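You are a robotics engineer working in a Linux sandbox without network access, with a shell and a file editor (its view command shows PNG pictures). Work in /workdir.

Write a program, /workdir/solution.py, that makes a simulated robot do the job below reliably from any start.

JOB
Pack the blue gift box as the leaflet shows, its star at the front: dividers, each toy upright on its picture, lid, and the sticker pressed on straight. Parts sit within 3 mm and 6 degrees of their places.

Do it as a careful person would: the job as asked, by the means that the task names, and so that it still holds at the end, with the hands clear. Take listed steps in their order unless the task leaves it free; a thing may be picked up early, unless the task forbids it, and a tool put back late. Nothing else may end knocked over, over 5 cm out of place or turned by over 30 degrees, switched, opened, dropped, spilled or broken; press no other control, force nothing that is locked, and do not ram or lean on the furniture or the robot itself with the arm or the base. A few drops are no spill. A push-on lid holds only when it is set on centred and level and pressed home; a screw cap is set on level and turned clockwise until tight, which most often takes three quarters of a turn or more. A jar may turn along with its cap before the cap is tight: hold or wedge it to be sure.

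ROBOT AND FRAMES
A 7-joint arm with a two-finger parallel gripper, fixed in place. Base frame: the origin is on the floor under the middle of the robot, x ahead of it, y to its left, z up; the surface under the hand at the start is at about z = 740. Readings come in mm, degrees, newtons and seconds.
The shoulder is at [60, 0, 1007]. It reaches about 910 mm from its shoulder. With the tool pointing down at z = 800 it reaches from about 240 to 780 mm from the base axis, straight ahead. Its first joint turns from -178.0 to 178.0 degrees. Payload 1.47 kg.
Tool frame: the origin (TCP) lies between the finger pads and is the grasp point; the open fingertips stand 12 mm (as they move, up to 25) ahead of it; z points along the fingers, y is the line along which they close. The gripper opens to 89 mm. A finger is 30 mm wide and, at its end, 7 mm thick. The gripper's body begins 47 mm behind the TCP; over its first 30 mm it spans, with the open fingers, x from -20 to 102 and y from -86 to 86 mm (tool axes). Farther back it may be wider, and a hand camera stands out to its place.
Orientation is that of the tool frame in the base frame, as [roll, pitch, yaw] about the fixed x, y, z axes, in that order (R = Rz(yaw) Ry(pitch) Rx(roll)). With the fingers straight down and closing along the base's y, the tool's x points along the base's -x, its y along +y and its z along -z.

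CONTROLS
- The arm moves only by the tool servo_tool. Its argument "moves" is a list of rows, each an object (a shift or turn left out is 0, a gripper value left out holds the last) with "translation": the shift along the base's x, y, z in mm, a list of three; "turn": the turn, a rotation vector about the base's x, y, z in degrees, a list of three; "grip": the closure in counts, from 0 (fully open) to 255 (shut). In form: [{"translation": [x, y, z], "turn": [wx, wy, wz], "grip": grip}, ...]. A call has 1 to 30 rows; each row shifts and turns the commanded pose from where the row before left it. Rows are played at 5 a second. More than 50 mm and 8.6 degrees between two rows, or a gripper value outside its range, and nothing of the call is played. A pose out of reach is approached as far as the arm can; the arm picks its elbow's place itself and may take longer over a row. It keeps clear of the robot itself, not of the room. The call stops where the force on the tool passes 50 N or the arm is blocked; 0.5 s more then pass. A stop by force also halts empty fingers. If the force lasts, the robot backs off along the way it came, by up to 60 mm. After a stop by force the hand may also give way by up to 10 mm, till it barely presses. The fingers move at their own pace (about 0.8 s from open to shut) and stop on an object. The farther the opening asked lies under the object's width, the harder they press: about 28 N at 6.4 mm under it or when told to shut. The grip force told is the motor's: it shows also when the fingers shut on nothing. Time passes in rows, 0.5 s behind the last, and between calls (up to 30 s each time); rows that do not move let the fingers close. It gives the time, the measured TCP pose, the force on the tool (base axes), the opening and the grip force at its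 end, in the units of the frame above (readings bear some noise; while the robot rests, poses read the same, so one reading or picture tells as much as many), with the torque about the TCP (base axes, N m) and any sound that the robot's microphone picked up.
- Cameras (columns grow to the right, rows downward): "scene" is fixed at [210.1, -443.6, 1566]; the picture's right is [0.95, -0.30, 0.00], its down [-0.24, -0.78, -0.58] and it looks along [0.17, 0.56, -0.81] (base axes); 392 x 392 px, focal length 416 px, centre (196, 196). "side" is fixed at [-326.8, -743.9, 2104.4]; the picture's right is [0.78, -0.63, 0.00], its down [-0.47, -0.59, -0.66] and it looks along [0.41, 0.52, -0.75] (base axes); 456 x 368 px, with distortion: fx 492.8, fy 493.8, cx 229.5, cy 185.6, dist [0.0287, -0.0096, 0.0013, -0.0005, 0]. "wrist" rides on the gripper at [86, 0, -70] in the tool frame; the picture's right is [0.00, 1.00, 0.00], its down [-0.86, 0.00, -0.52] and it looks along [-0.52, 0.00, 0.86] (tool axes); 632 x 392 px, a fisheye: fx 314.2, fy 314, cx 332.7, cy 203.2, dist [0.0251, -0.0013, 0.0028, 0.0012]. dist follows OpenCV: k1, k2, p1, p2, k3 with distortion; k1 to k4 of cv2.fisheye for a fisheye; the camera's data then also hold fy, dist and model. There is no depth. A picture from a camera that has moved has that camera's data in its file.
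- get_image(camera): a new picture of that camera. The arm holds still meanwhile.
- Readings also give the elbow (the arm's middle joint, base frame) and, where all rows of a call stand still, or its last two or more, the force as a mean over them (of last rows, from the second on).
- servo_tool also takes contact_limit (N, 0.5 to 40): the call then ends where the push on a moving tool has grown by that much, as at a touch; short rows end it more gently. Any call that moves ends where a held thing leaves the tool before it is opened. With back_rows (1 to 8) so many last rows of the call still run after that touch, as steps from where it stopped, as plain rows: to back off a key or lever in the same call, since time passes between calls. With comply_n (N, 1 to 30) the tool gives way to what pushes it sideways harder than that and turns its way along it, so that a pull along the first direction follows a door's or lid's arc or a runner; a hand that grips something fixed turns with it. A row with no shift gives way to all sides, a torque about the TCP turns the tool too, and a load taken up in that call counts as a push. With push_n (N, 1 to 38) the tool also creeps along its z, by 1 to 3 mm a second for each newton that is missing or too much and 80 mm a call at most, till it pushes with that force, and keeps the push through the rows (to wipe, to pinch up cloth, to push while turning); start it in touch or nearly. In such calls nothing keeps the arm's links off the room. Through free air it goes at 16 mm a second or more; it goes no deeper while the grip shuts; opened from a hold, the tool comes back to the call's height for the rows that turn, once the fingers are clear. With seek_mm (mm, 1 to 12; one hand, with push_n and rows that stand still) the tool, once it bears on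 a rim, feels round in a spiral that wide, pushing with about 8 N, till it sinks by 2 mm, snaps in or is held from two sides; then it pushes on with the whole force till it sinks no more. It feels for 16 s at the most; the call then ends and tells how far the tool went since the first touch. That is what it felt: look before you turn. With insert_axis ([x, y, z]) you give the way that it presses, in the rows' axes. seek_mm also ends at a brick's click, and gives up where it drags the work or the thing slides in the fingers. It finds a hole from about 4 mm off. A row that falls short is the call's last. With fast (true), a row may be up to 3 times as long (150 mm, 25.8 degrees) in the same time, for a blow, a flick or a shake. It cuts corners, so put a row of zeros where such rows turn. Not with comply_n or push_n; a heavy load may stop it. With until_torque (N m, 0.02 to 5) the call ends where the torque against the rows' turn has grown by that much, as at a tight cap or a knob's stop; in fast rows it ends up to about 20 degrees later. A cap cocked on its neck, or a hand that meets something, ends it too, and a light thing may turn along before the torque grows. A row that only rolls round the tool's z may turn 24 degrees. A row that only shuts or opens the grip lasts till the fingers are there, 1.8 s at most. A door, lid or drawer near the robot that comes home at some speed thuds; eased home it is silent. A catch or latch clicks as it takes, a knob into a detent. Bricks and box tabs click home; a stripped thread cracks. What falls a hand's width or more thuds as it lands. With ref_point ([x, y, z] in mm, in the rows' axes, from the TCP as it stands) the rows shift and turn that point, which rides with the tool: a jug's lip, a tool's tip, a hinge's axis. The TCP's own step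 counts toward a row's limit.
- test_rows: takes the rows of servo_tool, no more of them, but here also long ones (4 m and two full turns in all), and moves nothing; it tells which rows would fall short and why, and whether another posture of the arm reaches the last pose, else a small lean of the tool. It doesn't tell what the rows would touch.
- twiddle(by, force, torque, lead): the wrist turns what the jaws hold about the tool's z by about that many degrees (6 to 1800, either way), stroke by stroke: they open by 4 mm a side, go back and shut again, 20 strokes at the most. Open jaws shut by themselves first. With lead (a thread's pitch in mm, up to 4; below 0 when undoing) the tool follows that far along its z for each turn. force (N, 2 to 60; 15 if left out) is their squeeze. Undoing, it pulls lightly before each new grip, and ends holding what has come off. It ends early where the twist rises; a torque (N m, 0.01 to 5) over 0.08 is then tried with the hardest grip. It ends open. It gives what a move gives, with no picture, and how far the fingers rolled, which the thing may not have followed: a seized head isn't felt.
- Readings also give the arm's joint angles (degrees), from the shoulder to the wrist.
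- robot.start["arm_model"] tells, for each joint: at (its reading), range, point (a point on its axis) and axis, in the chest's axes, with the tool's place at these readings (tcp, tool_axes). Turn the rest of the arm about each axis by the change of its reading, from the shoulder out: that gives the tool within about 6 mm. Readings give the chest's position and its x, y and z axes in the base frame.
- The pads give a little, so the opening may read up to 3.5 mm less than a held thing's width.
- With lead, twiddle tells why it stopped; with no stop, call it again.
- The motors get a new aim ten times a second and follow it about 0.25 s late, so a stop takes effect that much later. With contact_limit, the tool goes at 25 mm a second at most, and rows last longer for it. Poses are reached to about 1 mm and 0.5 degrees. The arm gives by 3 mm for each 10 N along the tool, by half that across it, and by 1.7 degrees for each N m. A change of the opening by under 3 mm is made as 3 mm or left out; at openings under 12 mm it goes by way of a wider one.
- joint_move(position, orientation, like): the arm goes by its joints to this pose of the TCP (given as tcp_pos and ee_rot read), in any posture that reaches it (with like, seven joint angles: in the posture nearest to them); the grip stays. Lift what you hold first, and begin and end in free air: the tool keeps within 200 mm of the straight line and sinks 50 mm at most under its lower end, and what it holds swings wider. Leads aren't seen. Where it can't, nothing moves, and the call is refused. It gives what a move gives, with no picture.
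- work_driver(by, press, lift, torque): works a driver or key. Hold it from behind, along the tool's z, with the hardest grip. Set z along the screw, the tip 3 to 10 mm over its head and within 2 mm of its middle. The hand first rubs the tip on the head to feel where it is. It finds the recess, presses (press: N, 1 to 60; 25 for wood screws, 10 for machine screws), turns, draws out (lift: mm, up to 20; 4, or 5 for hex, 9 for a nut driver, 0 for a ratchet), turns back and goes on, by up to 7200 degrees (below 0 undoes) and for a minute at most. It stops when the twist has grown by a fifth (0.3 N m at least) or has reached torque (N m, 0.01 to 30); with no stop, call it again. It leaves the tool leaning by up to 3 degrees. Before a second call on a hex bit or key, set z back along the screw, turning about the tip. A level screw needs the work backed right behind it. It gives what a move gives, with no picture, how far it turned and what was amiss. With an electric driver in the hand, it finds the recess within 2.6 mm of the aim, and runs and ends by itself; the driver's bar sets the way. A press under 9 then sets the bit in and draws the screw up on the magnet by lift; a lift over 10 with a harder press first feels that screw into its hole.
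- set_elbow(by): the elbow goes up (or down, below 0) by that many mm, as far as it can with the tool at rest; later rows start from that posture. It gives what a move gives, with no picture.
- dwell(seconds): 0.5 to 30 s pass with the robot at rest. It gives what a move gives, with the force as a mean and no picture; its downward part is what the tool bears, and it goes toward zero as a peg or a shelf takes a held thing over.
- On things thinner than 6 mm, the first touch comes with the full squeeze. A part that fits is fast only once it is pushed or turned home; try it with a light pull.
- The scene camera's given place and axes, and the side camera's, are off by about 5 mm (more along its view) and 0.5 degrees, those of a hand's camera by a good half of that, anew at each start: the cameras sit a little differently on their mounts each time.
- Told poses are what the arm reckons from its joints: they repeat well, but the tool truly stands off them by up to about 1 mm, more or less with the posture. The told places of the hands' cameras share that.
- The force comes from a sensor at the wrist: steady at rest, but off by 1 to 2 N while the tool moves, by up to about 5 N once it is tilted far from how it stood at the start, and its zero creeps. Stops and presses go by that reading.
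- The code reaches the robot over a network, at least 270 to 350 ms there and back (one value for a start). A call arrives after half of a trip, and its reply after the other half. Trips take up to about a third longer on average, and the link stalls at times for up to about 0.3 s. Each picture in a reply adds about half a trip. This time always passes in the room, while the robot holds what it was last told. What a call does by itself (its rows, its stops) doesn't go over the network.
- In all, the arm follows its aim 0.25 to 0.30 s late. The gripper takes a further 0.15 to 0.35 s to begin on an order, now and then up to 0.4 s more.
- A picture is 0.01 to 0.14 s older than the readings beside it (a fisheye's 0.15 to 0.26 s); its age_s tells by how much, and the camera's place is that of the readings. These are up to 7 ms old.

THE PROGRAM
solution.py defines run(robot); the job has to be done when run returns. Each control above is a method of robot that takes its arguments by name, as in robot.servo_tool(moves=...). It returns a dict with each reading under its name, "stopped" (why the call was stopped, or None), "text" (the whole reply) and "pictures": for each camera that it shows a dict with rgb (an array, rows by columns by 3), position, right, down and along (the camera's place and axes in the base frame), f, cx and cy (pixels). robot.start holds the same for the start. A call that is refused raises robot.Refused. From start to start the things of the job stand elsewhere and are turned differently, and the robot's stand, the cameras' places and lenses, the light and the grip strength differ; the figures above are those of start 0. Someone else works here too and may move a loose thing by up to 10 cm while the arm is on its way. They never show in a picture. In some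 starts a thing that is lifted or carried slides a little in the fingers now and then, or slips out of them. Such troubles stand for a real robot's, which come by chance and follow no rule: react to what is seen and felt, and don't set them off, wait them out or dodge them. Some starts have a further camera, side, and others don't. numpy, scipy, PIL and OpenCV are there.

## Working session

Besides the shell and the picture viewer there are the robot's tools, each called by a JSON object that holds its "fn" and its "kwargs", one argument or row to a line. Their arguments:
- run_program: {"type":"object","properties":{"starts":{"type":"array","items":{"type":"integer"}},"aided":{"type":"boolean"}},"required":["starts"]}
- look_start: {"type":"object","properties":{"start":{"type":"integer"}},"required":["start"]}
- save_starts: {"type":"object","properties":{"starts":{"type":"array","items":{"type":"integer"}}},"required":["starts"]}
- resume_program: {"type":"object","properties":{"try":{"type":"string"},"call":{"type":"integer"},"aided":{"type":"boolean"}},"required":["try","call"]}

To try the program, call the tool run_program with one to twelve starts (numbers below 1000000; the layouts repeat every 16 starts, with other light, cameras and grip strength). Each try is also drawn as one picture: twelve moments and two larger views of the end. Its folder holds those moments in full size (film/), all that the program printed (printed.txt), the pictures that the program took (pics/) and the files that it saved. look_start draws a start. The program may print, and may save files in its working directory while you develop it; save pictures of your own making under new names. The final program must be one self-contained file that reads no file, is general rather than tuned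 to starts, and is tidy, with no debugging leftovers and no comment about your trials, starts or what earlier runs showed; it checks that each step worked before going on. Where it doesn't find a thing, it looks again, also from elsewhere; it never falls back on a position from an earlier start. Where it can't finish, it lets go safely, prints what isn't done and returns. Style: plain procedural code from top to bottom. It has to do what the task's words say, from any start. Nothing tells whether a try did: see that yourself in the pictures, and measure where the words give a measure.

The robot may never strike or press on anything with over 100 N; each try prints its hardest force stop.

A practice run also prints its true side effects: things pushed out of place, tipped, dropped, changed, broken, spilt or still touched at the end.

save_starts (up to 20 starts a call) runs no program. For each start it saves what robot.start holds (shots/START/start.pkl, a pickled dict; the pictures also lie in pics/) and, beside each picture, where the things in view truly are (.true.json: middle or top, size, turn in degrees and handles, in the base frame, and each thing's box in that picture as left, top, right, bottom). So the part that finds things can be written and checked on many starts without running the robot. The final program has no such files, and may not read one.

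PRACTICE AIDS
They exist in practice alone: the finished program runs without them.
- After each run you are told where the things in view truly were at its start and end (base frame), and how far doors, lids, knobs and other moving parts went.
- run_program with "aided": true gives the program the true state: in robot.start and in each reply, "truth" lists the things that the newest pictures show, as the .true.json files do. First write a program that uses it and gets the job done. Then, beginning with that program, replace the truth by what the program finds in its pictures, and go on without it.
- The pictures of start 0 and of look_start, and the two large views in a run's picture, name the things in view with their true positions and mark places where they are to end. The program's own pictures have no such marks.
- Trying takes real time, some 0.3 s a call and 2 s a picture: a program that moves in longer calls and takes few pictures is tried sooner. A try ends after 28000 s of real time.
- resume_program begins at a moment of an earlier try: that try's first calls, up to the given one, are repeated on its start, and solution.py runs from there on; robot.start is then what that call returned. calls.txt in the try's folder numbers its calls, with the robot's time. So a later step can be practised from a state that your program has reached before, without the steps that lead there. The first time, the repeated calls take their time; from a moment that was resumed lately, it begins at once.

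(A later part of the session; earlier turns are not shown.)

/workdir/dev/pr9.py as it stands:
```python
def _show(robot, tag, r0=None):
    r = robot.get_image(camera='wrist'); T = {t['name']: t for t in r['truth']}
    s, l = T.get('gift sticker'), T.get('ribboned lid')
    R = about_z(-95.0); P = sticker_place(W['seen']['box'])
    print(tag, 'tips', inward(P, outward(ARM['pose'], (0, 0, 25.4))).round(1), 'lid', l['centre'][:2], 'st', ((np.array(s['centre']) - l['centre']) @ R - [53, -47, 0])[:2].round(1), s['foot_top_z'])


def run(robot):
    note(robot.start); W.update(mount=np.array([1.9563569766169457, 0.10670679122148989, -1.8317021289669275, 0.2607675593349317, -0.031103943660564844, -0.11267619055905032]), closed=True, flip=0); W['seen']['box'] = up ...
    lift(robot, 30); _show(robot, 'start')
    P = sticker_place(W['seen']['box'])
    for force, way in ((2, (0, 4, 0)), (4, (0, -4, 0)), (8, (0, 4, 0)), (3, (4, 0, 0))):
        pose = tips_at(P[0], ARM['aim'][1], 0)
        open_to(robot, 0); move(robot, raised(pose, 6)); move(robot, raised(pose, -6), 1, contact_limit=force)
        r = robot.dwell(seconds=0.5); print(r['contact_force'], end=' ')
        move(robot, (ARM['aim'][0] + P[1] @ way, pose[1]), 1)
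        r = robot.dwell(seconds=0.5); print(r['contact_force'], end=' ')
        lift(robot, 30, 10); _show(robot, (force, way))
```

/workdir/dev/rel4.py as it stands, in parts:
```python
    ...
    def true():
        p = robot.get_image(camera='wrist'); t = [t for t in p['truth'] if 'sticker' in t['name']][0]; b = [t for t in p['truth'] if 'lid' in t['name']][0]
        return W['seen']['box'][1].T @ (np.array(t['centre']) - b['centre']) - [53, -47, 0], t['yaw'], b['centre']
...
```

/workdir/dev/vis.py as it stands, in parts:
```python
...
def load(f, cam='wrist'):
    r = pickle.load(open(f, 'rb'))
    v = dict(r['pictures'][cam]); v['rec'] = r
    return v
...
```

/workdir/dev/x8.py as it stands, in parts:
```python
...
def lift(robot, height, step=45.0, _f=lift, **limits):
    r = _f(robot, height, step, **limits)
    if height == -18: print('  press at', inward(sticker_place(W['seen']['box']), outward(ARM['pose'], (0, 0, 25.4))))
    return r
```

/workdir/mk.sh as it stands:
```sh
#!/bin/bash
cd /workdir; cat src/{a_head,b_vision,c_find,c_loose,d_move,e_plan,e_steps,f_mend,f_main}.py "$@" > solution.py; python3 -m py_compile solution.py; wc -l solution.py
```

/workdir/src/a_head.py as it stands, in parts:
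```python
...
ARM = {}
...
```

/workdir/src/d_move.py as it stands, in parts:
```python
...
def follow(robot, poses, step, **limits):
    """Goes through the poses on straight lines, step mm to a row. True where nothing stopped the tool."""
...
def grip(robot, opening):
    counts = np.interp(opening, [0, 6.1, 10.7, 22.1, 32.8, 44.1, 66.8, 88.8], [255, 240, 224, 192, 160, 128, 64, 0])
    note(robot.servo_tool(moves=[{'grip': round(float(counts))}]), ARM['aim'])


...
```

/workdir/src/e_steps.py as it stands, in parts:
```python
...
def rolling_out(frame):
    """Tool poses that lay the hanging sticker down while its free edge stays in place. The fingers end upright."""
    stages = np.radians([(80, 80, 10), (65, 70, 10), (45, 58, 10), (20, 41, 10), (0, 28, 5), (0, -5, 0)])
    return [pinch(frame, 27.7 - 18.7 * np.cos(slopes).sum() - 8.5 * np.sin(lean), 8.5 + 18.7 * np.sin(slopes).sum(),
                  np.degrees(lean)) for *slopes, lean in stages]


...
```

{"fn": "resume_program", "kwargs": {
  "try": "096_start1048",
  "call": 469,
  "aided": true
}}

```text
start 1048: the program ran to its end; ended at 904 s after 31 calls; force stops 0; side effects: none; picture: runs/103_start1048/film.png
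truly, at the start (base frame, mm): toy gift box middle [502.0, 278.0, 771.0], turned -96.0 degrees; long divider middle [330.0, 536.0, 763.0], turned -82.0 degrees; short divider middle [296.0, 531.0, 763.0], turned -82.0 degrees; long divider middle [397.0, 546.0, 763.0], turned -82.0 degrees; short divider middle [363.0, 541.0, 763.0], turned -82.0 degrees; wooden skittle middle [600.0, 86.0, 766.0], turned -174.0 degrees; wooden tree middle [313.0, 152.0, 766.0], turned 140.0 degrees; wooden rocket middle [316.0, 354.0, 766.0], turned -98.0 degrees; wooden bell middle [395.0, 46.0, 766.0], turned 126.0 degrees; wooden lighthouse middle [490.0, -126.0, 766.0], turned 26.0 degrees; wooden toadstool middle [308.0, 216.0, 766.0], turned -3.0 degrees; wooden drum middle [351.0, -74.0, 763.0], turned 168.0 degrees; wooden cupcake middle [348.0, -203.0, 766.0], turned -98.0 degrees; wooden tower middle [506.0, 94.0, 766.0], turned 84.0 degrees; ribboned lid middle [530.0, 542.0, 762.0], turned -92.0 degrees; gift sticker middle [593.0, -28.0, 816.0], turned -97.0 degrees
truly, at the end (base frame, mm): toy gift box middle [505.0, 284.0, 771.0], turned -95.0 degrees; ribboned lid middle [505.0, 284.0, 806.0], turned -95.0 degrees; gift sticker middle [453.0, 236.0, 805.0], turned -95.0 degrees; leaflet middle [751.0, 277.0, 873.0], turned -93.0 degrees; label feeder middle [647.0, -35.0, 777.0], turned -97.0 degrees; card block middle [346.0, 539.0, 747.0], turned 8.0 degrees
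start tips [  0.5 -12.7  56.5] lid [505.0, 284.0] st [-0.7 -0.6] [805.0, 806.0]
[1.1, 0.0, 0.4] [1.6, -0.6, 0.3] (2, (0, 4, 0)) tips [ 0.4  3.9 28.6] lid [505.0, 284.0] st [-0.7 -0.6] [805.0, 806.0]
[1.1, 0.0, 0.6] [1.5, 0.0, -0.1] (4, (0, -4, 0)) tips [-0.1 -4.7 28.9] lid [505.0, 284.0] st [-0.7 -0.6] [805.0, 806.0]
[0.9, -0.4, 1.8] [-0.3, -0.6, 2.8] (8, (0, 4, 0)) tips [ 0.4  3.9 27.9] lid [505.0, 284.0] st [-0.7 -0.6] [805.0, 806.0]
[1.2, 0.0, 0.6] [1.0, 0.0, 0.3] (3, (4, 0, 0)) tips [ 4.   0.1 29.3] lid [505.0, 284.0] st [-0.7 -0.6] [805.0, 806.0]
```

```bash
cd /workdir && python3 - <<'EOF'
s=open('dev/pr8.py').read()
s=s.replace("s['foot_top_z'])","s['foot_top_z'], s['size'], 'w', ARM['width'])").replace("'lid', l['centre'][:2], ","")
i=s.index("    _show(robot, 'start')")
open('dev/pr8h.py','w').write(s[:i])
open('dev/pr9.py','w').write('''    follow(robot, rolling_out(frame)[4:], 2, contact_limit=3); _show(robot, 5)
    for w in (13, 20, 28, 36, 50):
        grip(robot, w); _show(robot, w)
    lift(robot, 28, 10); _show(robot, 'up')
''')
EOF
./mk.sh dev/pr8h.py dev/pr9.py; cat dev/x8.py
```

```text
1977 solution.py


def run(robot):
    note(robot.start)
    persist(robot, study_table)
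    persist(robot, close_lid)
    persist(robot, press_lid)
    persist(robot, lay_sticker)
    persist(robot, press_sticker)


def lift(robot, height, step=45.0, _f=lift, **limits):
    r = _f(robot, height, step, **limits)
    if height == -18: print('  press at', inward(sticker_place(W['seen']['box']), outward(ARM['pose'], (0, 0, 25.4))))
    return r
```

{"fn": "resume_program", "kwargs": {
  "try": "096_start1048",
  "call": 464,
  "aided": true
}}

```text
start 1048: the program ran to its end; ended at 863 s after 15 calls; force stops 0; side effects: none; picture: runs/104_start1048/film.png
truly, at the start (base frame, mm): toy gift box middle [502.0, 278.0, 771.0], turned -96.0 degrees; long divider middle [330.0, 536.0, 763.0], turned -82.0 degrees; short divider middle [296.0, 531.0, 763.0], turned -82.0 degrees; long divider middle [397.0, 546.0, 763.0], turned -82.0 degrees; short divider middle [363.0, 541.0, 763.0], turned -82.0 degrees; wooden skittle middle [600.0, 86.0, 766.0], turned -174.0 degrees; wooden tree middle [313.0, 152.0, 766.0], turned 140.0 degrees; wooden rocket middle [316.0, 354.0, 766.0], turned -98.0 degrees; wooden bell middle [395.0, 46.0, 766.0], turned 126.0 degrees; wooden lighthouse middle [490.0, -126.0, 766.0], turned 26.0 degrees; wooden toadstool middle [308.0, 216.0, 766.0], turned -3.0 degrees; wooden drum middle [351.0, -74.0, 763.0], turned 168.0 degrees; wooden cupcake middle [348.0, -203.0, 766.0], turned -98.0 degrees; wooden tower middle [506.0, 94.0, 766.0], turned 84.0 degrees; ribboned lid middle [530.0, 542.0, 762.0], turned -92.0 degrees; gift sticker middle [593.0, -28.0, 816.0], turned -97.0 degrees
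truly, at the end (base frame, mm): toy gift box middle [504.0, 284.0, 771.0], turned -96.0 degrees; ribboned lid middle [504.0, 284.0, 807.0], turned -95.0 degrees; gift sticker middle [453.0, 235.0, 805.0], turned -95.0 degrees; leaflet middle [751.0, 277.0, 873.0], turned -93.0 degrees; card block middle [346.0, 539.0, 747.0], turned 8.0 degrees; label feeder middle [647.0, -35.0, 777.0], turned -97.0 degrees
5 tips [-0.3 -8.6  6.9] st [-0.5  9.4] [805.0, 824.0] [44.0, 56.0, 0.0] w 0.4
13 tips [-0.3 -8.6  6.9] st [-0.3  6.4] [805.0, 824.0] [44.0, 56.0, 0.0] w 12.7
20 tips [-0.3 -8.6  6.9] st [-0.2  5.4] [805.0, 824.0] [44.0, 56.0, 0.0] w 20.0
28 tips [-0.3 -8.6  6.9] st [-0.   3.5] [805.0, 824.0] [44.0, 56.0, 0.0] w 27.9
36 tips [-0.3 -8.6  6.9] st [0.3 0.5] [805.0, 806.0] [44.0, 56.0, 0.0] w 36.0
50 tips [-0.3 -8.6  6.9] st [0.3 0.5] [805.0, 806.0] [44.0, 56.0, 0.0] w 50.1
up tips [-0.7 -8.7 34.7] st [0.3 0.5] [805.0, 806.0] [44.0, 56.0, 0.0] w 50.1
```

```bash
cd /workdir && python3 - <<'EOF'
import glob
Y={1040:-1.3,1041:.2,1042:-.4,1043:2.0,1044:-.7,1045:-1.4,1046:0,1047:-.4,1048:3.5,1049:-.6,1050:.2,1051:.5,1052:-.6,1053:-1.2,1055:-.2}
for d in sorted(glob.glob('runs/09[56]_*')):
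    n=int(d[-4:])
    if n not in Y: continue
    C=[(float(l.split()[1]),l.split()[3][0]) for l in open(d+'/calls.txt')]
    g=[i for i,c in enumerate(C) if c[1]=='g']; k=g[-3]
    print(n,Y[n],' '.join(f"{C[i][0]-C[i-1][0]:.1f}{C[i][1]}" for i in range(k-5,k+7)))
import cv2,numpy as np
fs=[sorted(glob.glob('runs/096_start1048/pics/*_wrist.png'))[-3],sorted(glob.glob('runs/104_start1048/pics/*_wrist.png'))[0],sorted(glob.glob('runs/095_start1043/pics/*_wrist.png'))[-3]]+sorted(glob.glob('runs/098_start1048/pics/*_wrist.png'))[3:6]
O=[cv2.resize(cv2.imread(f)[160:310,260:410],None,fx=2.6,fy=2.6,interpolation=cv2.INTER_CUBIC) for f in fs]
cv2.imwrite('v/a.png',np.vstack([np.hstack(O[:3]),np.hstack(O[3:])]))
EOF
```

```text
1040 -1.3 0.3g 1.4s 5.3s 0.3g 1.6s 0.3g 3.5s 1.5s 3.5s 1.9s 1.5s 1.3s
1041 0.2 3.9s 1.3s 0.4g 1.5s 5.3s 0.4g 3.5s 1.6s 3.2s 1.7s 1.6s 1.3s
1042 -0.4 3.9s 1.3s 0.4g 1.7s 5.3s 0.4g 3.5s 1.5s 3.5s 1.8s 1.5s 1.3s
1043 2.0 3.9s 1.5s 0.4g 1.5s 5.3s 0.3g 3.5s 1.6s 3.6s 1.8s 1.6s 1.3s
1044 -0.7 4.0s 1.3s 0.4g 1.5s 5.3s 0.4g 3.9s 1.5s 3.6s 1.7s 1.6s 1.3s
1045 -1.4 0.3g 1.5s 5.4s 0.4g 1.7s 0.4g 3.5s 1.5s 2.6s 1.7s 1.6s 1.3s
1046 0 3.7s 1.2s 0.3g 1.4s 5.2s 0.3g 3.3s 1.4s 3.0s 1.7s 1.4s 1.2s
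1047 -0.4 0.4g 1.4s 5.2s 0.3g 1.7s 0.3g 3.4s 1.4s 3.4s 1.7s 1.6s 1.3s
1048 3.5 0.3g 1.4s 5.3s 0.3g 1.5s 0.4g 3.4s 1.4s 3.9s 1.7s 1.4s 1.2s
1049 -0.6 0.5g 1.4s 5.4s 0.4g 1.9s 0.4g 3.5s 1.6s 3.8s 1.8s 1.5s 1.4s
1050 0.2 5.0s 1.2s 0.3g 2.1s 5.3s 0.3g 3.4s 2.2s 3.7s 1.6s 1.4s 1.3s
1051 0.5 4.9s 1.4s 0.3g 1.6s 5.3s 0.4g 3.4s 1.5s 3.3s 1.7s 1.5s 1.3s
1052 -0.6 3.7s 1.3s 0.3g 1.3s 5.2s 0.3g 3.7s 1.5s 1.9s 1.6s 1.4s 1.2s
1053 -1.2 0.3g 1.7s 5.3s 0.4g 1.7s 0.4g 3.4s 1.9s 3.6s 1.7s 1.6s 1.3s
1055 -0.2 0.4g 1.5s 5.3s 0.3g 1.7s 0.4g 3.5s 2.0s 3.3s 1.7s 1.5s 1.3s
```

View /workdir/v/a.png

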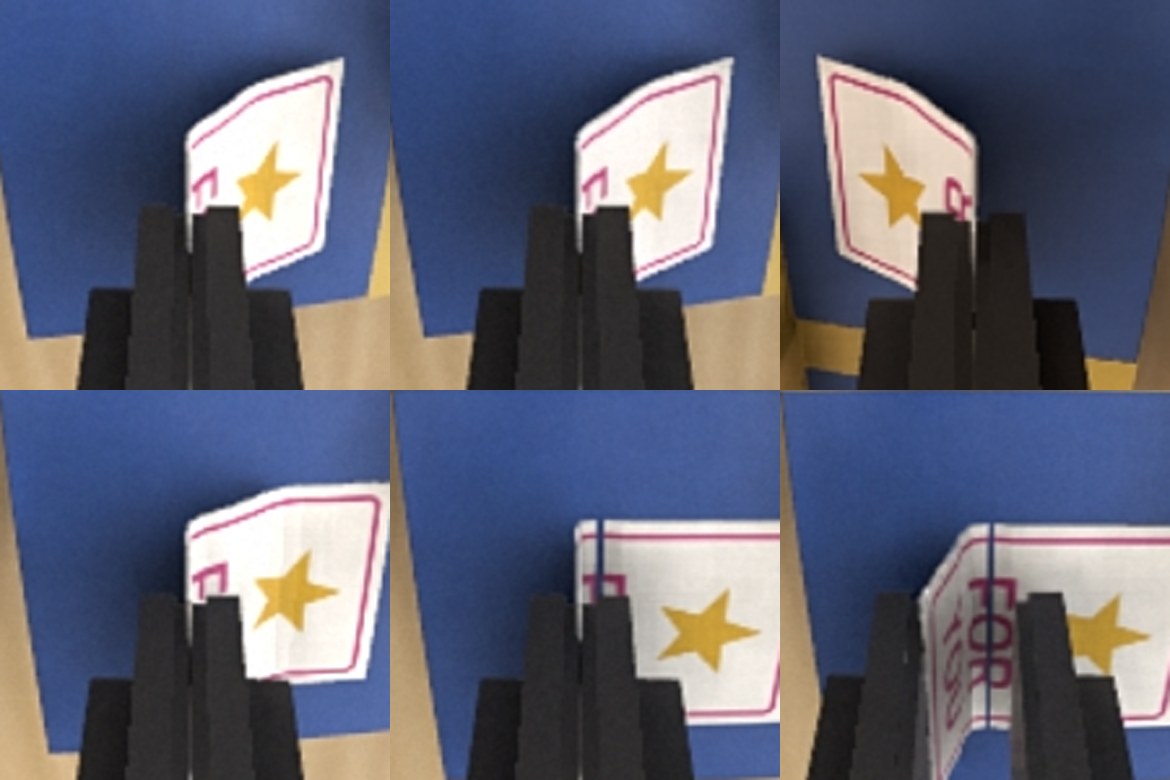

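```bash
cd /workdir && ls && wc -l src/*.py && grep -n "def " src/c_find.py src/f_main.py
```

```text
__pycache__
common_x.py
dev
ex1.py
ex2.py
ex3.py
ex4.py
ex5.py
ex6.py
ex7.py
final_fallback1.py
final_fallback2.py
final_v3.py
final_v4.py
final_v5.py
final_v6.py
mk.sh
mont.py
pics
runs
shots
solution.py
src
src_bak1
src_bak2
src_bak3
src_bak4
src_bak5
src_bak6
src_bak7
src_bak8
src_bak9
start0
truth_tab.py
v
   85 src/a_head.py
  367 src/b_vision.py
  237 src/c_find.py
  153 src/c_loose.py
  185 src/d_move.py
  190 src/e_plan.py
  493 src/e_steps.py
   38 src/f_main.py
  210 src/f_mend.py
 1958 total
src/c_find.py:5:def lid_edges(camera):
src/c_find.py:15:def box_edges(camera):
src/c_find.py:22:def divider_edges(kind, camera):
src/c_find.py:32:def plate_edges(kind, pose, camera):
src/c_find.py:40:def sticker_edges(_camera):
src/c_find.py:46:def laid_edges(camera):
src/c_find.py:52:def free_end_edges(camera):
src/c_find.py:59:def frame_marks(x, y):
src/c_find.py:63:def pattern(kind):
src/c_find.py:99:def ranked(found):
src/c_find.py:104:def clearness(view, points):
src/c_find.py:111:def best_views(views, point, count):
src/c_find.py:116:def scan(views, kind, count, taken=()):
src/c_find.py:151:def within_box(place):
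src/c_find.py:155:def refit_toy(view, kind, pose):
src/c_find.py:163:def refit_divider(view, kind, pose):
src/c_find.py:173:def refit(view, kind, pose, spread=STANDING, reach=16):
src/c_find.py:185:def seek(views, kind, taken=()):
src/c_find.py:204:def match(view, points, classes):
src/c_find.py:214:def floor_picture(kind):
src/c_find.py:223:def read_floor(views, box):
src/f_main.py:5:def persist(robot, step, *arguments):
src/f_main.py:19:def run(robot):
```

```bash
cd /workdir && ./mk.sh && cmp solution.py final_v6.py && echo same && sed -n 95,237p src/c_find.py && cat src/f_main.py && grep -n "def study_table" -A45 src/e_plan.py src/e_steps.py src/c_loose.py src/f_mend.py | cut -d- -f3- | head -80
```

```text
1958 solution.py
same


# ---------------------------------------------------------------- searching

def ranked(found):
    """Pairs of something and its score, the best first."""
    return sorted(found, key=lambda one: -one[1])


def clearness(view, points):
    """How well a view shows these points: near, steep and free of the fingers."""
    way = eye(view)[0] - points
    distance = np.linalg.norm(way, axis=-1)
    return sample(view['free'], project(view, points)) * (way[..., 2] / distance) ** 2 * (300 / distance) ** 2


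def best_views(views, point, count):
    spots = point + grid((-25, 0, 25), (-25, 0, 25))
    return sorted(views, key=lambda view: -clearness(view, spots).min())[:count]


def scan(views, kind, count, taken=()):
    """The likeliest places of a thing on a plan of the table that is made from the views."""
    height, span, terms = pattern(kind)
    xs = np.arange(-840, 840, 3.0)
    plan = grid(xs + 60, xs, (W['table'] + height,)).reshape(len(xs), len(xs), 3)
    layers, total = np.zeros((len(terms), len(xs), len(xs)), np.float32), 1e-4
    for view in views:
        trust, pixels = clearness(view, plan) ** 3, project(view, plan)
        total = total + trust
        for layer, (_, names, _) in zip(layers, terms):
            layer += trust * sample(share(view, names), pixels)
    layers = [cv2.GaussianBlur(np.float32(layer / total), (0, 0), 0.5) for layer in layers]
    best, yaws = np.full(plan.shape[:2], -1.0), np.zeros(plan.shape[:2])
    for yaw in np.arange(0, span, 2.5 if kind in DIVIDERS else 6):
        score = 0
        for (marks, _, weight), layer in zip(terms, layers):
            cells = np.round(marks @ about_z(yaw).T / 3).astype(int)[:, :2]
            half = abs(cells).max()
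            kernel = np.zeros((2 * half + 1,) * 2, np.float32)
            np.add.at(kernel, tuple((cells + half).T), weight / len(marks))
            score = score + np.minimum(cv2.filter2D(layer, -1, kernel), 1 if weight <= 1 else 0.6 / (len(terms) - 3))
        yaws[score > best] = yaw
        best = np.maximum(best, score)
    best[np.hypot(xs[:, None], xs) > 840] = -1
    for pose, half in taken:
        best[(abs(inward(pose, plan)[..., :2]) < half).all(-1)] = -1
    found = []
    for _ in range(count):
        i, j = np.unravel_index(best.argmax(), best.shape)
        found.append(((plan[i, j].copy(), about_z(yaws[i, j])), best[i, j]))
        near = abs(inward(found[-1][0], plan))
        best[(near[..., 0] < (120 if kind in DIVIDERS else 27)) & (near[..., 1] < 27)] = -1
    return found


def within_box(place):
    return (abs(inward(W['seen']['box'], place)[:2]) < (85, 76)).all()


def refit_toy(view, kind, pose):
    rough, agreement = fit_toy([view], kind, pose, (15, 15, 0, 0, 0, 0))
    if agreement > 0.25 and apart(rough, pose)[0] > 6:
        return rough
    pose, roundness = centre_toy(view, kind, pose)
    return pose if roundness > 0.42 and (agreement > 0.25 or within_box(pose[0])) else None


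def refit_divider(view, kind, pose):
    """Its two ends tell where a standing divider is along its length, and whether it is down in its rack."""
    model = partial(divider_edges, kind)
    pose, agreement = ranked(fit_edges([view], model, (outward(pose, (shift, 0, 0)), pose[1]), (15, 15, 6, 0, 0, 8), 16)
                             for shift in sorted(range(-48, 49, 12), key=abs))[0]
    if abs(pose[0][2] - W['table'] - 41) < 4:
        pose, agreement = fit_edges([view], model, upright(*pose[0][:2], 41, heading(pose[1][:, 0])), STANDING, 8)
    return pose if agreement > 0.75 else None


def refit(view, kind, pose, spread=STANDING, reach=16):
    """The pose of a thing after fitting it to a view, or None where that doesn't show it there."""
    if kind in TOYS:
        return refit_toy(view, kind, pose)
    if kind in DIVIDERS and spread == STANDING:
        return refit_divider(view, kind, pose)
    models = {'box': box_edges, 'lid': lid_edges, 'sticker': sticker_edges,
              'laid': laid_edges, 'free end': free_end_edges}
    pose, agreement = fit_edges([view], models.get(kind, partial(divider_edges, kind)), pose, spread, reach)
    return pose if agreement > 0.5 else None


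def seek(views, kind, taken=()):
    """Where the views show a thing on the table, the likeliest place first."""
    found = []
    for pose, score in scan(views, kind, 6 if kind in TOYS else 3, taken):
        near = best_views(views, pose[0], 2)
        if kind in TOYS:
            fits = [fit_toy([view], kind, pose, (15, 15, 0, 0, 0, 0), 1.0) for view in near]
            pose, agreement = ranked(fits)[0]
            score = (score + agreement) / 2 - 0.13
        elif kind in ('box', 'lid') and score > 0.45:
            base = outward(pose, (0, 0, W['table'] - pose[0][2]))
            fits = [fit_edges(near, box_edges if kind == 'box' else lid_edges, (base, pose[1] @ about_z(yaw)),
                              (15, 15, 2, 0, 0, 8), 14) for yaw in (0, 90)]
            pose, score = ranked(fits)[0]
        if score > 0.3:
            found.append((pose, score))
    return ranked(found)


def match(view, points, classes):
    """For each set of points, how well their colours agree with the view, from -1 to 1."""
    pixels = project(view, points)
    gain = np.full(pixels.shape[:-1], -1.0)
    for k in np.unique(classes):
        gain[..., classes == k] += 2 * chance(view, k, pixels[..., classes == k, :])
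    weight = np.where(classes == CLASS['white'], 0.4, 1.0)
    return gain * sample(view['free'], pixels) @ weight / weight.sum()


def floor_picture(kind):
    """Marks on a toy's picture, about the middle of its cell, and their classes."""
    outline, bands = TOYS[kind]
    spots = grid(range(-18, 19), range(1, 53))
    spots = spots[abs(spots[:, 0]) < np.interp(spots[:, 1], *np.array(outline).T, right=0)]
    band = np.searchsorted([top for top, _ in bands], spots[:, 1])
    return (spots - [0, 26.5, 0]) * 0.735 + 4 * UP, np.array([CLASS[colour] for _, colour in bands])[band]


def read_floor(views, box):
    """The box's pose with its star at the front, and the cell whose picture shows each toy."""
    floor_view = best_views(views, box[0], 1)[0]
    readings = []
    for yaw in (0, 180):
        pose = box[0], box[1] @ about_z(yaw)
        scores = [match(floor_view, outward(pose, [marks + [x, y, 0] for x, y in CELLS]), classes)
                  for marks, classes in map(floor_picture, TOYS)]
        _, cells = linear_sum_assignment(scores, maximize=True)
        star = outward(pose, grid(range(-4, 5, 2), (-79,), range(24, 43, 2)))
        shown = [sample(share(view, ['yellow']) * view['free'], project(view, star)).mean()
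                 for view in views if inward(pose, eye(view)[0])[1] < -160]
        readings.append((np.array(scores)[range(9), cells].mean() + max(shown, default=0), pose, cells))
    _, pose, cells = max(readings, key=lambda reading: reading[0])
    return pose, {kind: CELLS[cell] for cell, kind in sorted(zip(cells, TOYS))}


# ---------------------------------------------------------------- the job

def persist(robot, step, *arguments):
    """Does a step. Where it goes wrong, frees the hand and tries again."""
    for left in range(5, -1, -1):
        try:
            return step(robot, *arguments)
        except (Trouble, ValueError, robot.Refused):
            try:
                free_hand(robot, not left)
            except Trouble:
                leave_here(robot)
            if not left:
                raise


def run(robot):
    note(robot.start)
    to_do = ['dividers', 'toys', 'lid', 'sticker']
    try:
        persist(robot, study_table)
        for kind in DIVIDERS:
            persist(robot, fit_divider, kind)
        to_do.remove('dividers')
        # The second round finds any toy that was pushed off its picture in the meantime.
        for kind in 2 * list(W['cells']):
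            persist(robot, pack_toy, kind)
        to_do.remove('toys')
        persist(robot, close_lid)
        persist(robot, press_lid)
        to_do.remove('lid')
        persist(robot, lay_sticker)
        require(persist(robot, press_sticker), 'the sticker is not straight on its place')
        print('The gift box is packed.')
    except (Trouble, ValueError, robot.Refused) as trouble:
        print(f'Not done: {", ".join(to_do)}, because {trouble}.')
src/e_steps.py:60:def study_table(robot):
    """Finds everything. The box is measured from all sides and felt, and with it the camera's mount."""
    W['survey'] = survey(robot, 430, -1)
    for box in guesses(robot, 'box'):
        views = [look_from(robot, overhead(box[0], *stand)) for stand in
                 ((260, -60, 0), (230, -90, -30), (260, -180, 0), (340, -180, 0), (330, -270, -30), (260, -300, 0))]
        box, agreement = fit_edges(views, box_edges, box, (15, 15, 5, 0, 0, 5, 4, 4, 4, 0.4, 0.4, 0.4), 16)
        W['mount'] = np.zeros(6)
        if agreement > 0.75:
            floor = press(robot, outward(box, (0, 0, 4)), heading(box[1][:, 0]), 4, 80)
            again = refit(look_from(robot, overhead(box[0], 260, -180, 0)), 'box', box)
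            require(abs(floor) < 8 and again and apart(again, box)[0] < 10, 'the floor of the box was not felt')
            box, _ = fit_edges(views, box_edges, raised(box, floor), (15, 15, 0, 0, 0, 5, 4, 4, 4, 0.4, 0.4, 0.4), 16)
            W['table'] = box[0][2]
            W['seen']['box'], W['cells'] = read_floor(views + W['survey'], box)
            break
    require('box' in W['seen'], 'the box was not found')
    W['seen']['leaflet'] = nudged(scan(views + W['survey'], 'leaflet', 1)[0][0], 150 * np.eye(6)[1])
    for kind in ['lid', 'sticker', *TOYS, *DIVIDERS]:
        found = [(pose, score - max(np.linalg.norm(pose[0] - box[0]) - 500, 0) / 1000)
                 for pose, score in seek(W['survey'] + (views if kind in TOYS else []), kind, footprints(kind))]
        if found:
            W['seen'][kind] = W['home'][kind] = ranked(found)[0][0]


def front_kept(box):
    """A new pose of the box, with the front that is nearest to the last one."""
    return box[0], box[1] @ about_z(180 * (box[1][:, 0] @ W['seen']['box'][1][:, 0] < 0))


def keep_box(box):
    """Notes a new pose of the box. What is packed goes along."""
    shift = compose(front_kept(box), inverse(W['seen']['box']))
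    packed = {kind: compose(shift, pose) for kind, pose in W['seen'].items() if within_box(pose[0])}
    W['seen'].update(packed, box=front_kept(box))


def find_box(robot):
    keep_box(locate(robot, 'box', lambda box: overhead(box[0], 250, -180, 0), 89)[0])


def box_stayed(view):
    """Notes the box's pose in a view. True where it is about where it was."""
    last = W['seen']['box']
    box = refit(view, 'box', last)
    if box:
```

{"fn": "look_start", "kwargs": {
  "start": 1054
}}

```text
time_s: 0.0
tcp_pos: [315.3, 323.3, 1064.8]
ee_rot: [180.0, 0.0, -180.0]
contact_force: [0.0, 0.0, 0.0]
wrist_torque: [0.0, 0.0, 0.0]
width: 88.8
grasp_force: 0.1
joint angles: [50.2, -13.1, 1.4, 114.6, 0.3, 78.4, -128.6]
elbow: [49.2, -11.0, 1303.9]
chest position: [0.2, -0.1, 1007.2]
chest axes: [[1.0, 0.0, 0.0], [0.0, 1.0, 0.0], [0.0, 0.0, 1.0]]
pictures: runs/105_start1054/pics/000_scene.png, runs/105_start1054/pics/000_wrist.png, runs/105_start1054/pics/000_side.png
```

```bash
cd /workdir && sed -n 1,60p src/e_steps.py && cat dev/off.py && sed -n 1,94p src/c_find.py
```

```text
# ---------------------------------------------------------------- finding things

def survey(robot, radius, side):
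    """Pictures all round the front of the robot, looking along the arc to one side."""
    open_to(robot, 89)
    angles = sorted(range(-40, 111, 30), reverse=bool(bearing(ARM['pose'][0]) > 35))
    return [look_from(robot, (polar(angle, radius, 315), pointing(angle + 90 * side, -10))) for angle in angles]


def views_about(robot, place, height):
    open_to(robot, 89)
    return [look_from(robot, overhead(place, height, offset, -8)) for offset in (90, 180, -90, 0)]


def outlooks(robot, kind):
    """Ever wider sets of pictures: about the place where a thing was last seen, then of the whole table."""
    yield views_about(robot, W['seen'][kind][0], 320) if kind in W['seen'] else W['survey']
    for radius, side in ((430, -1), (560, 1)):
        W['survey'] = survey(robot, radius, side)
        yield W['survey']


def footprints(kind):
    """The ground that other things cover, where kind is not to be sought."""
    return [(pose, FOOTPRINTS[name]) for name, pose in W['seen'].items() if name in FOOTPRINTS and name != kind
            and not (name in DIVIDERS and within_box(pose[0]))]


def guesses(robot, kind):
    """Places to try for a thing: where it was last seen, then what more and more pictures show."""
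    if kind in W['seen'] and kind not in W['fallen']:
        yield W['seen'][kind]
    elif kind in DIVIDERS and kind in W['home']:
        yield W['home'][kind]
    if kind in ('box', 'sticker'):
        for views in outlooks(robot, kind):
            yield from [pose for pose, _ in seek(views, kind, footprints(kind))[:2]]
    else:
        yield recover(robot, kind)


def locate(robot, kind, stand, opening):
    """Finds a thing and ends with the hand at stand(pose) above it. Gives its pose as seen from there, and the view."""
    for pose in guesses(robot, kind):
        open_to(robot, opening)
        for _ in range(3):
            guess = pose
            view = look_from(robot, stand(guess))
            pose = refit(view, kind, guess)
            if pose is None:
                break
            if np.less_equal(apart(pose, guess), (6, 4)).all():
                W['fallen'].discard(kind)
                return pose, view
    raise Trouble(f'the {kind} was not found')


def study_table(robot):
import sys, json, glob, numpy as np, cv2
sys.path.insert(0,'/workdir'); import solution as S; W=S.W
np.set_printoptions(precision=1,suppress=True)
def V(f,w=88.8):
    p=json.load(open(f[:-3]+'json')); p['rgb']=cv2.imread(f)[:,:,::-1].copy(); return S.make_view(p,w)
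def files(run): return sorted(glob.glob(f'/workdir/runs/{run}/pics/*_wrist.png'))
def study(run, rest=True):
    W['mount']=np.zeros(6); W['seen'].clear(); W['home'].clear(); W['closed']=False
    fs=files(run)[1:]
    W['survey']=[V(f) for f in fs[:6]]; box=S.seek(W['survey'],'box',[])[0][0]; views=[V(f) for f in fs[6:12]]
    box,a=S.fit_edges(views,S.box_edges,box,(15,15,5,0,0,5,4,4,4,.4,.4,.4),16); W['mount']=np.zeros(6)
    box,a=S.fit_edges(views,S.box_edges,S.raised(box,740-box[0][2]),(15,15,0,0,0,5,4,4,4,.4,.4,.4),16)
    W['seen']['box'],W['cells']=S.read_floor(views+W['survey'],box)
    if rest:
        W['seen']['leaflet']=S.nudged(S.scan(views+W['survey'],'leaflet',1)[0][0],150*np.eye(6)[1])
        for kind in ['lid','sticker',*S.TOYS,*S.DIVIDERS]:
            f=S.seek(W['survey']+(views if kind in S.TOYS else []),kind,S.footprints(kind)); W['seen'][kind]=W['home'][kind]=f[0][0]
    return views


# ---------------------------------------------------------------- models

def lid_edges(camera):
    rows = [block_outline((-92, -83, 0), (92, 83, 22), 'blue', camera)]
    for a in (-1, 1):
        for b in (-1, 1):
            rows.append(edge((a * 8.25, b * 25, 22), (a * 8.25, b * 80, 22), (-a, 0, 0), 'blue'))
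            rows.append(edge((a * 58, b * 8.25, 22), (a * 89, b * 8.25, 22), (0, -b, 0), 'blue'))
    rows = np.vstack(rows)
    return rows[(abs(rows[:, 0]) > 8) & (abs(rows[:, 1]) > 8)]


def box_edges(camera):
    if W['closed']:
        rows = lid_edges(camera - 44 * UP)
        return rows[rows[:, 2] > 1] + np.append(44 * UP, np.zeros(7))
    return block_outline((-88, -79, 0), (88, 79, 62), 'blue', camera)


def divider_edges(kind, camera):
    """The rim of a divider's top edge, about the middle of that edge. From close by, only the camera's end of it."""
    length, colour, _ = DIVIDERS[kind]
    end = length / 2
    rows = [edge((1 - end, 1.5 * side, 0), (end - 1, 1.5 * side, 0), (0, side, 0), colour, 2) for side in (-1, 1)]
    rows += [edge((side * end, -0.8, 0), (side * end, 0.8, 0), (side, 0, 0), colour, 0.16) for side in (-1, 1)]
    rows = np.vstack(rows)
    return rows if camera[2] > 130 else rows[rows[:, 0] * np.sign(camera[0]) > end - 10]


def plate_edges(kind, pose, camera):
    """The outline of a divider that lies at about this pose, as far as nothing hides it."""
    length, colour, _ = DIVIDERS[kind]
    rows = block_outline((-length / 2, -1.5, -36), (length / 2, 1.5, 0), colour, camera, 2)
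    points = outward(pose, rows[:, :3])
    return rows[unhidden(outward(pose, camera), points, points, kind, 4) | (np.arange(len(rows)) == 0)]


def sticker_edges(_camera):
    rows = [edge((22 * a, low, 0), (22 * a, high, 0), (a, 0, 0), 'white', 2) for a in (-1, 1)
            for low, high in ((-27, -6), (7, 27))]
    return np.vstack(rows + [edge((-21, 28 * b, 0), (21, 28 * b, 0), (0, b, 0), 'white', 2) for b in (-1, 1)])


def laid_edges(camera):
    """On the lid the sticker ends where the blue begins; its printed frame can't be taken for that."""
    rows = sticker_edges(camera)
    return np.hstack([rows[:, :6], -rows[:, 6:9], np.full((len(rows), 1), CLASS['blue'])])


def free_end_edges(camera):
    """The sticker's end as it slopes down to the lid, about the middle of its free edge."""
    rows = laid_edges(camera)
    rows = rows[rows[:, 1] > 12] - 28 * np.eye(10)[1]
    return np.hstack([(rows[:, :9].reshape(-1, 3) @ turn([25, 0, 0])).reshape(-1, 9), rows[:, 9:]])


def frame_marks(x, y):
    return np.vstack([grid(np.arange(-x, x, 3), (-y, y)), grid((-x, x), np.arange(-y, y, 3))])


def pattern(kind):
    """How a thing looks from above: a height, the span of yaws, and (marks, classes, weight) terms."""
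    if kind == 'box' and W['closed']:
        return 65, *pattern('lid')[1:]
    if kind == 'box':
        return 55, 180, [(frame_marks(86, 77), ['blue'], 0.6),
                         (grid(range(-60, 61, 6), range(-54, 55, 6)), ['white'], 0.5)]
    if kind == 'lid':
        cross = np.vstack([grid(range(-84, 85, 3), (-3, 3)), grid((-3, 3), range(-75, 76, 3))])
        quarters = grid(np.r_[-84:-17:6, 18:85:6], np.r_[-78:-17:6, 18:79:6])
        return 22, 180, [(quarters, ['blue'], 0.6), (cross, ['yellow'], 0.4), (frame_marks(102, 93), ['blue'], -0.4)]
    if kind == 'sticker':
        feeder = np.vstack([grid(range(-39, 40, 6), range(36, 80, 6)), grid((-39, -30, 30, 39), range(12, 36, 6))])
        return STICKER_HEIGHT, 360, [(frame_marks(18, 24), ['white', 'pink'], 0.4), (feeder, ['dark'], 0.4),
                                     (grid(range(-12, 13, 3), range(-21, -2, 3)), ['pink'], 0.6),
                                     (grid((-33, 33), range(-27, -8, 3)), ['white'], -0.3)]
    if kind == 'leaflet':
        xs = range(-200, 201, 6)
        sheet, foot = grid(xs, range(6, 120, 6)), grid(xs, (3, 6, 9))
        table = np.vstack([grid(xs, (-12, -9, -6)), grid(np.r_[-245:-215:3, 215:245:3], (0, 6, 12))])
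        return 0, 360, [(sheet, ['white', 'blue'], 0.6), (sheet, ['blue'], 5.0), (foot, ['white'], 0.6),
                        (table, ['wood'], 0.8)]
    if kind in DIVIDERS:
        length, colour, _ = DIVIDERS[kind]
        xs = np.arange(6 - length / 2, length / 2 - 5, 3)
        return 41, 180, [(grid(xs, (0,)), [colour], 1.0), (grid(xs, (-12, 12)), ['white', 'blue', 'dark'], -1.0),
                         (grid(xs, (-6, 6)), [colour], -0.4),
                         (grid((-length / 2 - 8, length / 2 + 8), (0,)), [colour], -0.2)]
    colours = sorted({colour for _, colour in TOYS[kind][1]})
    disc, ring = grid(range(-15, 16, 3), range(-15, 16, 3)), frame_marks(33, 33)
    terms = [(disc, [colour], 8.0) for colour in main_colours(kind)]
    return 26, 1, terms + [(disc, colours, 0.6), (ring, colours, -0.6), (ring, ['wood'], 0.6)]
```

```bash
cd /workdir && cp -r src src_bak10 && cat dev/ed.py && ls runs | tail -60 | tr '\n' ' ' && ls runs/096_start1054 shots | head -60 | tr '\n' ' '; ls shots/0 shots/0/pics; python3 -c "
import json,glob
f=glob.glob('shots/0/pics/*scene.true.json')[0]
d=json.load(open(f)); print(str(d)[:1500])"; free -m; nproc
```

```text
import glob
def sub(a, b, files='/workdir/src/*.py'):
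    hits=[f for f in sorted(glob.glob(files)) for _ in range(open(f).read().count(a))]
    if len(hits)!=1: print('!! FAILED', len(hits), repr(a[:70])); return
    s=open(hits[0]).read(); open(hits[0],'w').write(s.replace(a,b))
def redef(name, text):
    """replace a top-level function (text '' removes it)"""
    import re
    for f in sorted(glob.glob('/workdir/src/*.py')):
        s=open(f).read(); m=re.search(r'^def %s\(.*?(?=^\S|\Z)'%name, s.replace('\ndef %s('%name,'\ndef %s('%name), re.S|re.M)
        i=s.find('\ndef %s('%name)
        if i<0: continue
        m=re.search(r'\n\n\n(?=\S)', s[i+1:]); j=i+1+m.start() if m else len(s.rstrip('\n'))
        s=s[:i+1]+text.strip('\n')+s[j:] if text else s[:i-2]+s[j:]
        open(f,'w').write(s); return
    print('!! NO DEF', name)
079_start1005 080_start303 080_start304 080_start308 080_start309 080_start310 080_start312 080_start313 080_start315 080_start317 080_start333 081_start1010 081_start1011 081_start1012 081_start1013 081_start1014 081_start1015 081_start1016 081_start1017 081_start1018 081_start1019 081_start1021 081_start1037 082_start1016 083_start1016 084_start1016 085_start1010 086_start1010 087_start1010 088_start1010 089_start1010 090_start1010 091_start1010 092_start1010 093_start1010 095_start1040 095_start1041 095_start1042 095_start1043 095_start1044 095_start1045 095_start1046 095_start1047 096_start1048 096_start1049 096_start1050 096_start1051 096_start1052 096_start1053 096_start1054 096_start1055 097_start1048 098_start1048 099_start1048 100_start1048 101_start1048 102_start1048 103_start1048 104_start1048 105_start1054 runs/096_start1054: calls.txt film film.png pics printed.txt solution.py  shots: 0 1 10 100 101 102 103 104 105 106 107 108 109 11 110 111 112 113 114 115 116 117 118 119 12 120 121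 122 123 124 125 126 127 128 129 13 130 131 132 133 134 135 136 137 138 139 14 140 141 142 143 shots/0:
pics
start.pkl

shots/0/pics:
000_scene.json
000_scene.png
000_scene.true.json
000_side.json
000_side.png
000_side.true.json
000_wrist.json
000_wrist.png
000_wrist.true.json
{'time_s': 0.0, 'things': [{'name': 'toy gift box', 'centre': [479.0, 163.0, 771.0], 'size': [176.0, 158.0, 62.0], 'yaw': -89.0, 'tilt': 0, 'foot_top_z': [740.0, 802.0], 'box': [188, 129, 276, 212]}, {'name': 'long divider', 'centre': [356.0, 451.0, 763.0], 'size': [169.0, 3.0, 36.0], 'yaw': -77.0, 'tilt': 0, 'foot_top_z': [745.0, 781.0], 'box': [140, 84, 168, 128]}, {'name': 'short divider', 'centre': [323.0, 444.0, 763.0], 'size': [151.0, 3.0, 36.0], 'yaw': -77.0, 'tilt': 0, 'foot_top_z': [745.0, 781.0], 'box': [130, 89, 156, 131]}, {'name': 'long divider', 'centre': [423.0, 466.0, 763.0], 'size': [169.0, 3.0, 36.0], 'yaw': -77.0, 'tilt': 0, 'foot_top_z': [745.0, 781.0], 'box': [161, 76, 190, 120]}, {'name': 'short divider', 'centre': [390.0, 459.0, 763.0], 'size': [151.0, 3.0, 36.0], 'yaw': -77.0, 'tilt': 0, 'foot_top_z': [745.0, 781.0], 'box': [152, 82, 178, 122]}, {'name': 'wooden skittle', 'centre': [333.0, -241.0, 766.0], 'size': [30.0, 30.0, 53.0], 'yaw': -172.0, 'tilt': 0, 'foot_top_z': [740.0, 793.0], 'box': [220, 340, 236, 358]}, {'name': 'wooden tree', 'centre': [415.0, -26.0, 766.0], 'size': [36.0, 36.0, 53.0], 'yaw': -120.0, 'tilt': 0, 'foot_top_z': [740.0, 793.0], 'box': [222, 233, 239, 252]}, {'name': 'wooden rocket', 'centre': [562.0, -111.0, 766.0], 'size': [34.0, 34.0, 53.0], 'yaw': -168.0, 'tilt': 0, 'foot_top_z': [740.0, 793.0], 'box': [299, 247, 316, 269]}, {'name': 'wooden bell', 'centre': [590.0, 23.0, 766.0], 'size': [36.0, 36.0, 52.0], 'yaw': 13.0, '
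               total        used        free      shared  buff/cache   available
Mem:            3984         306        3741          13         123        3678
Swap:              0           0           0
2
```

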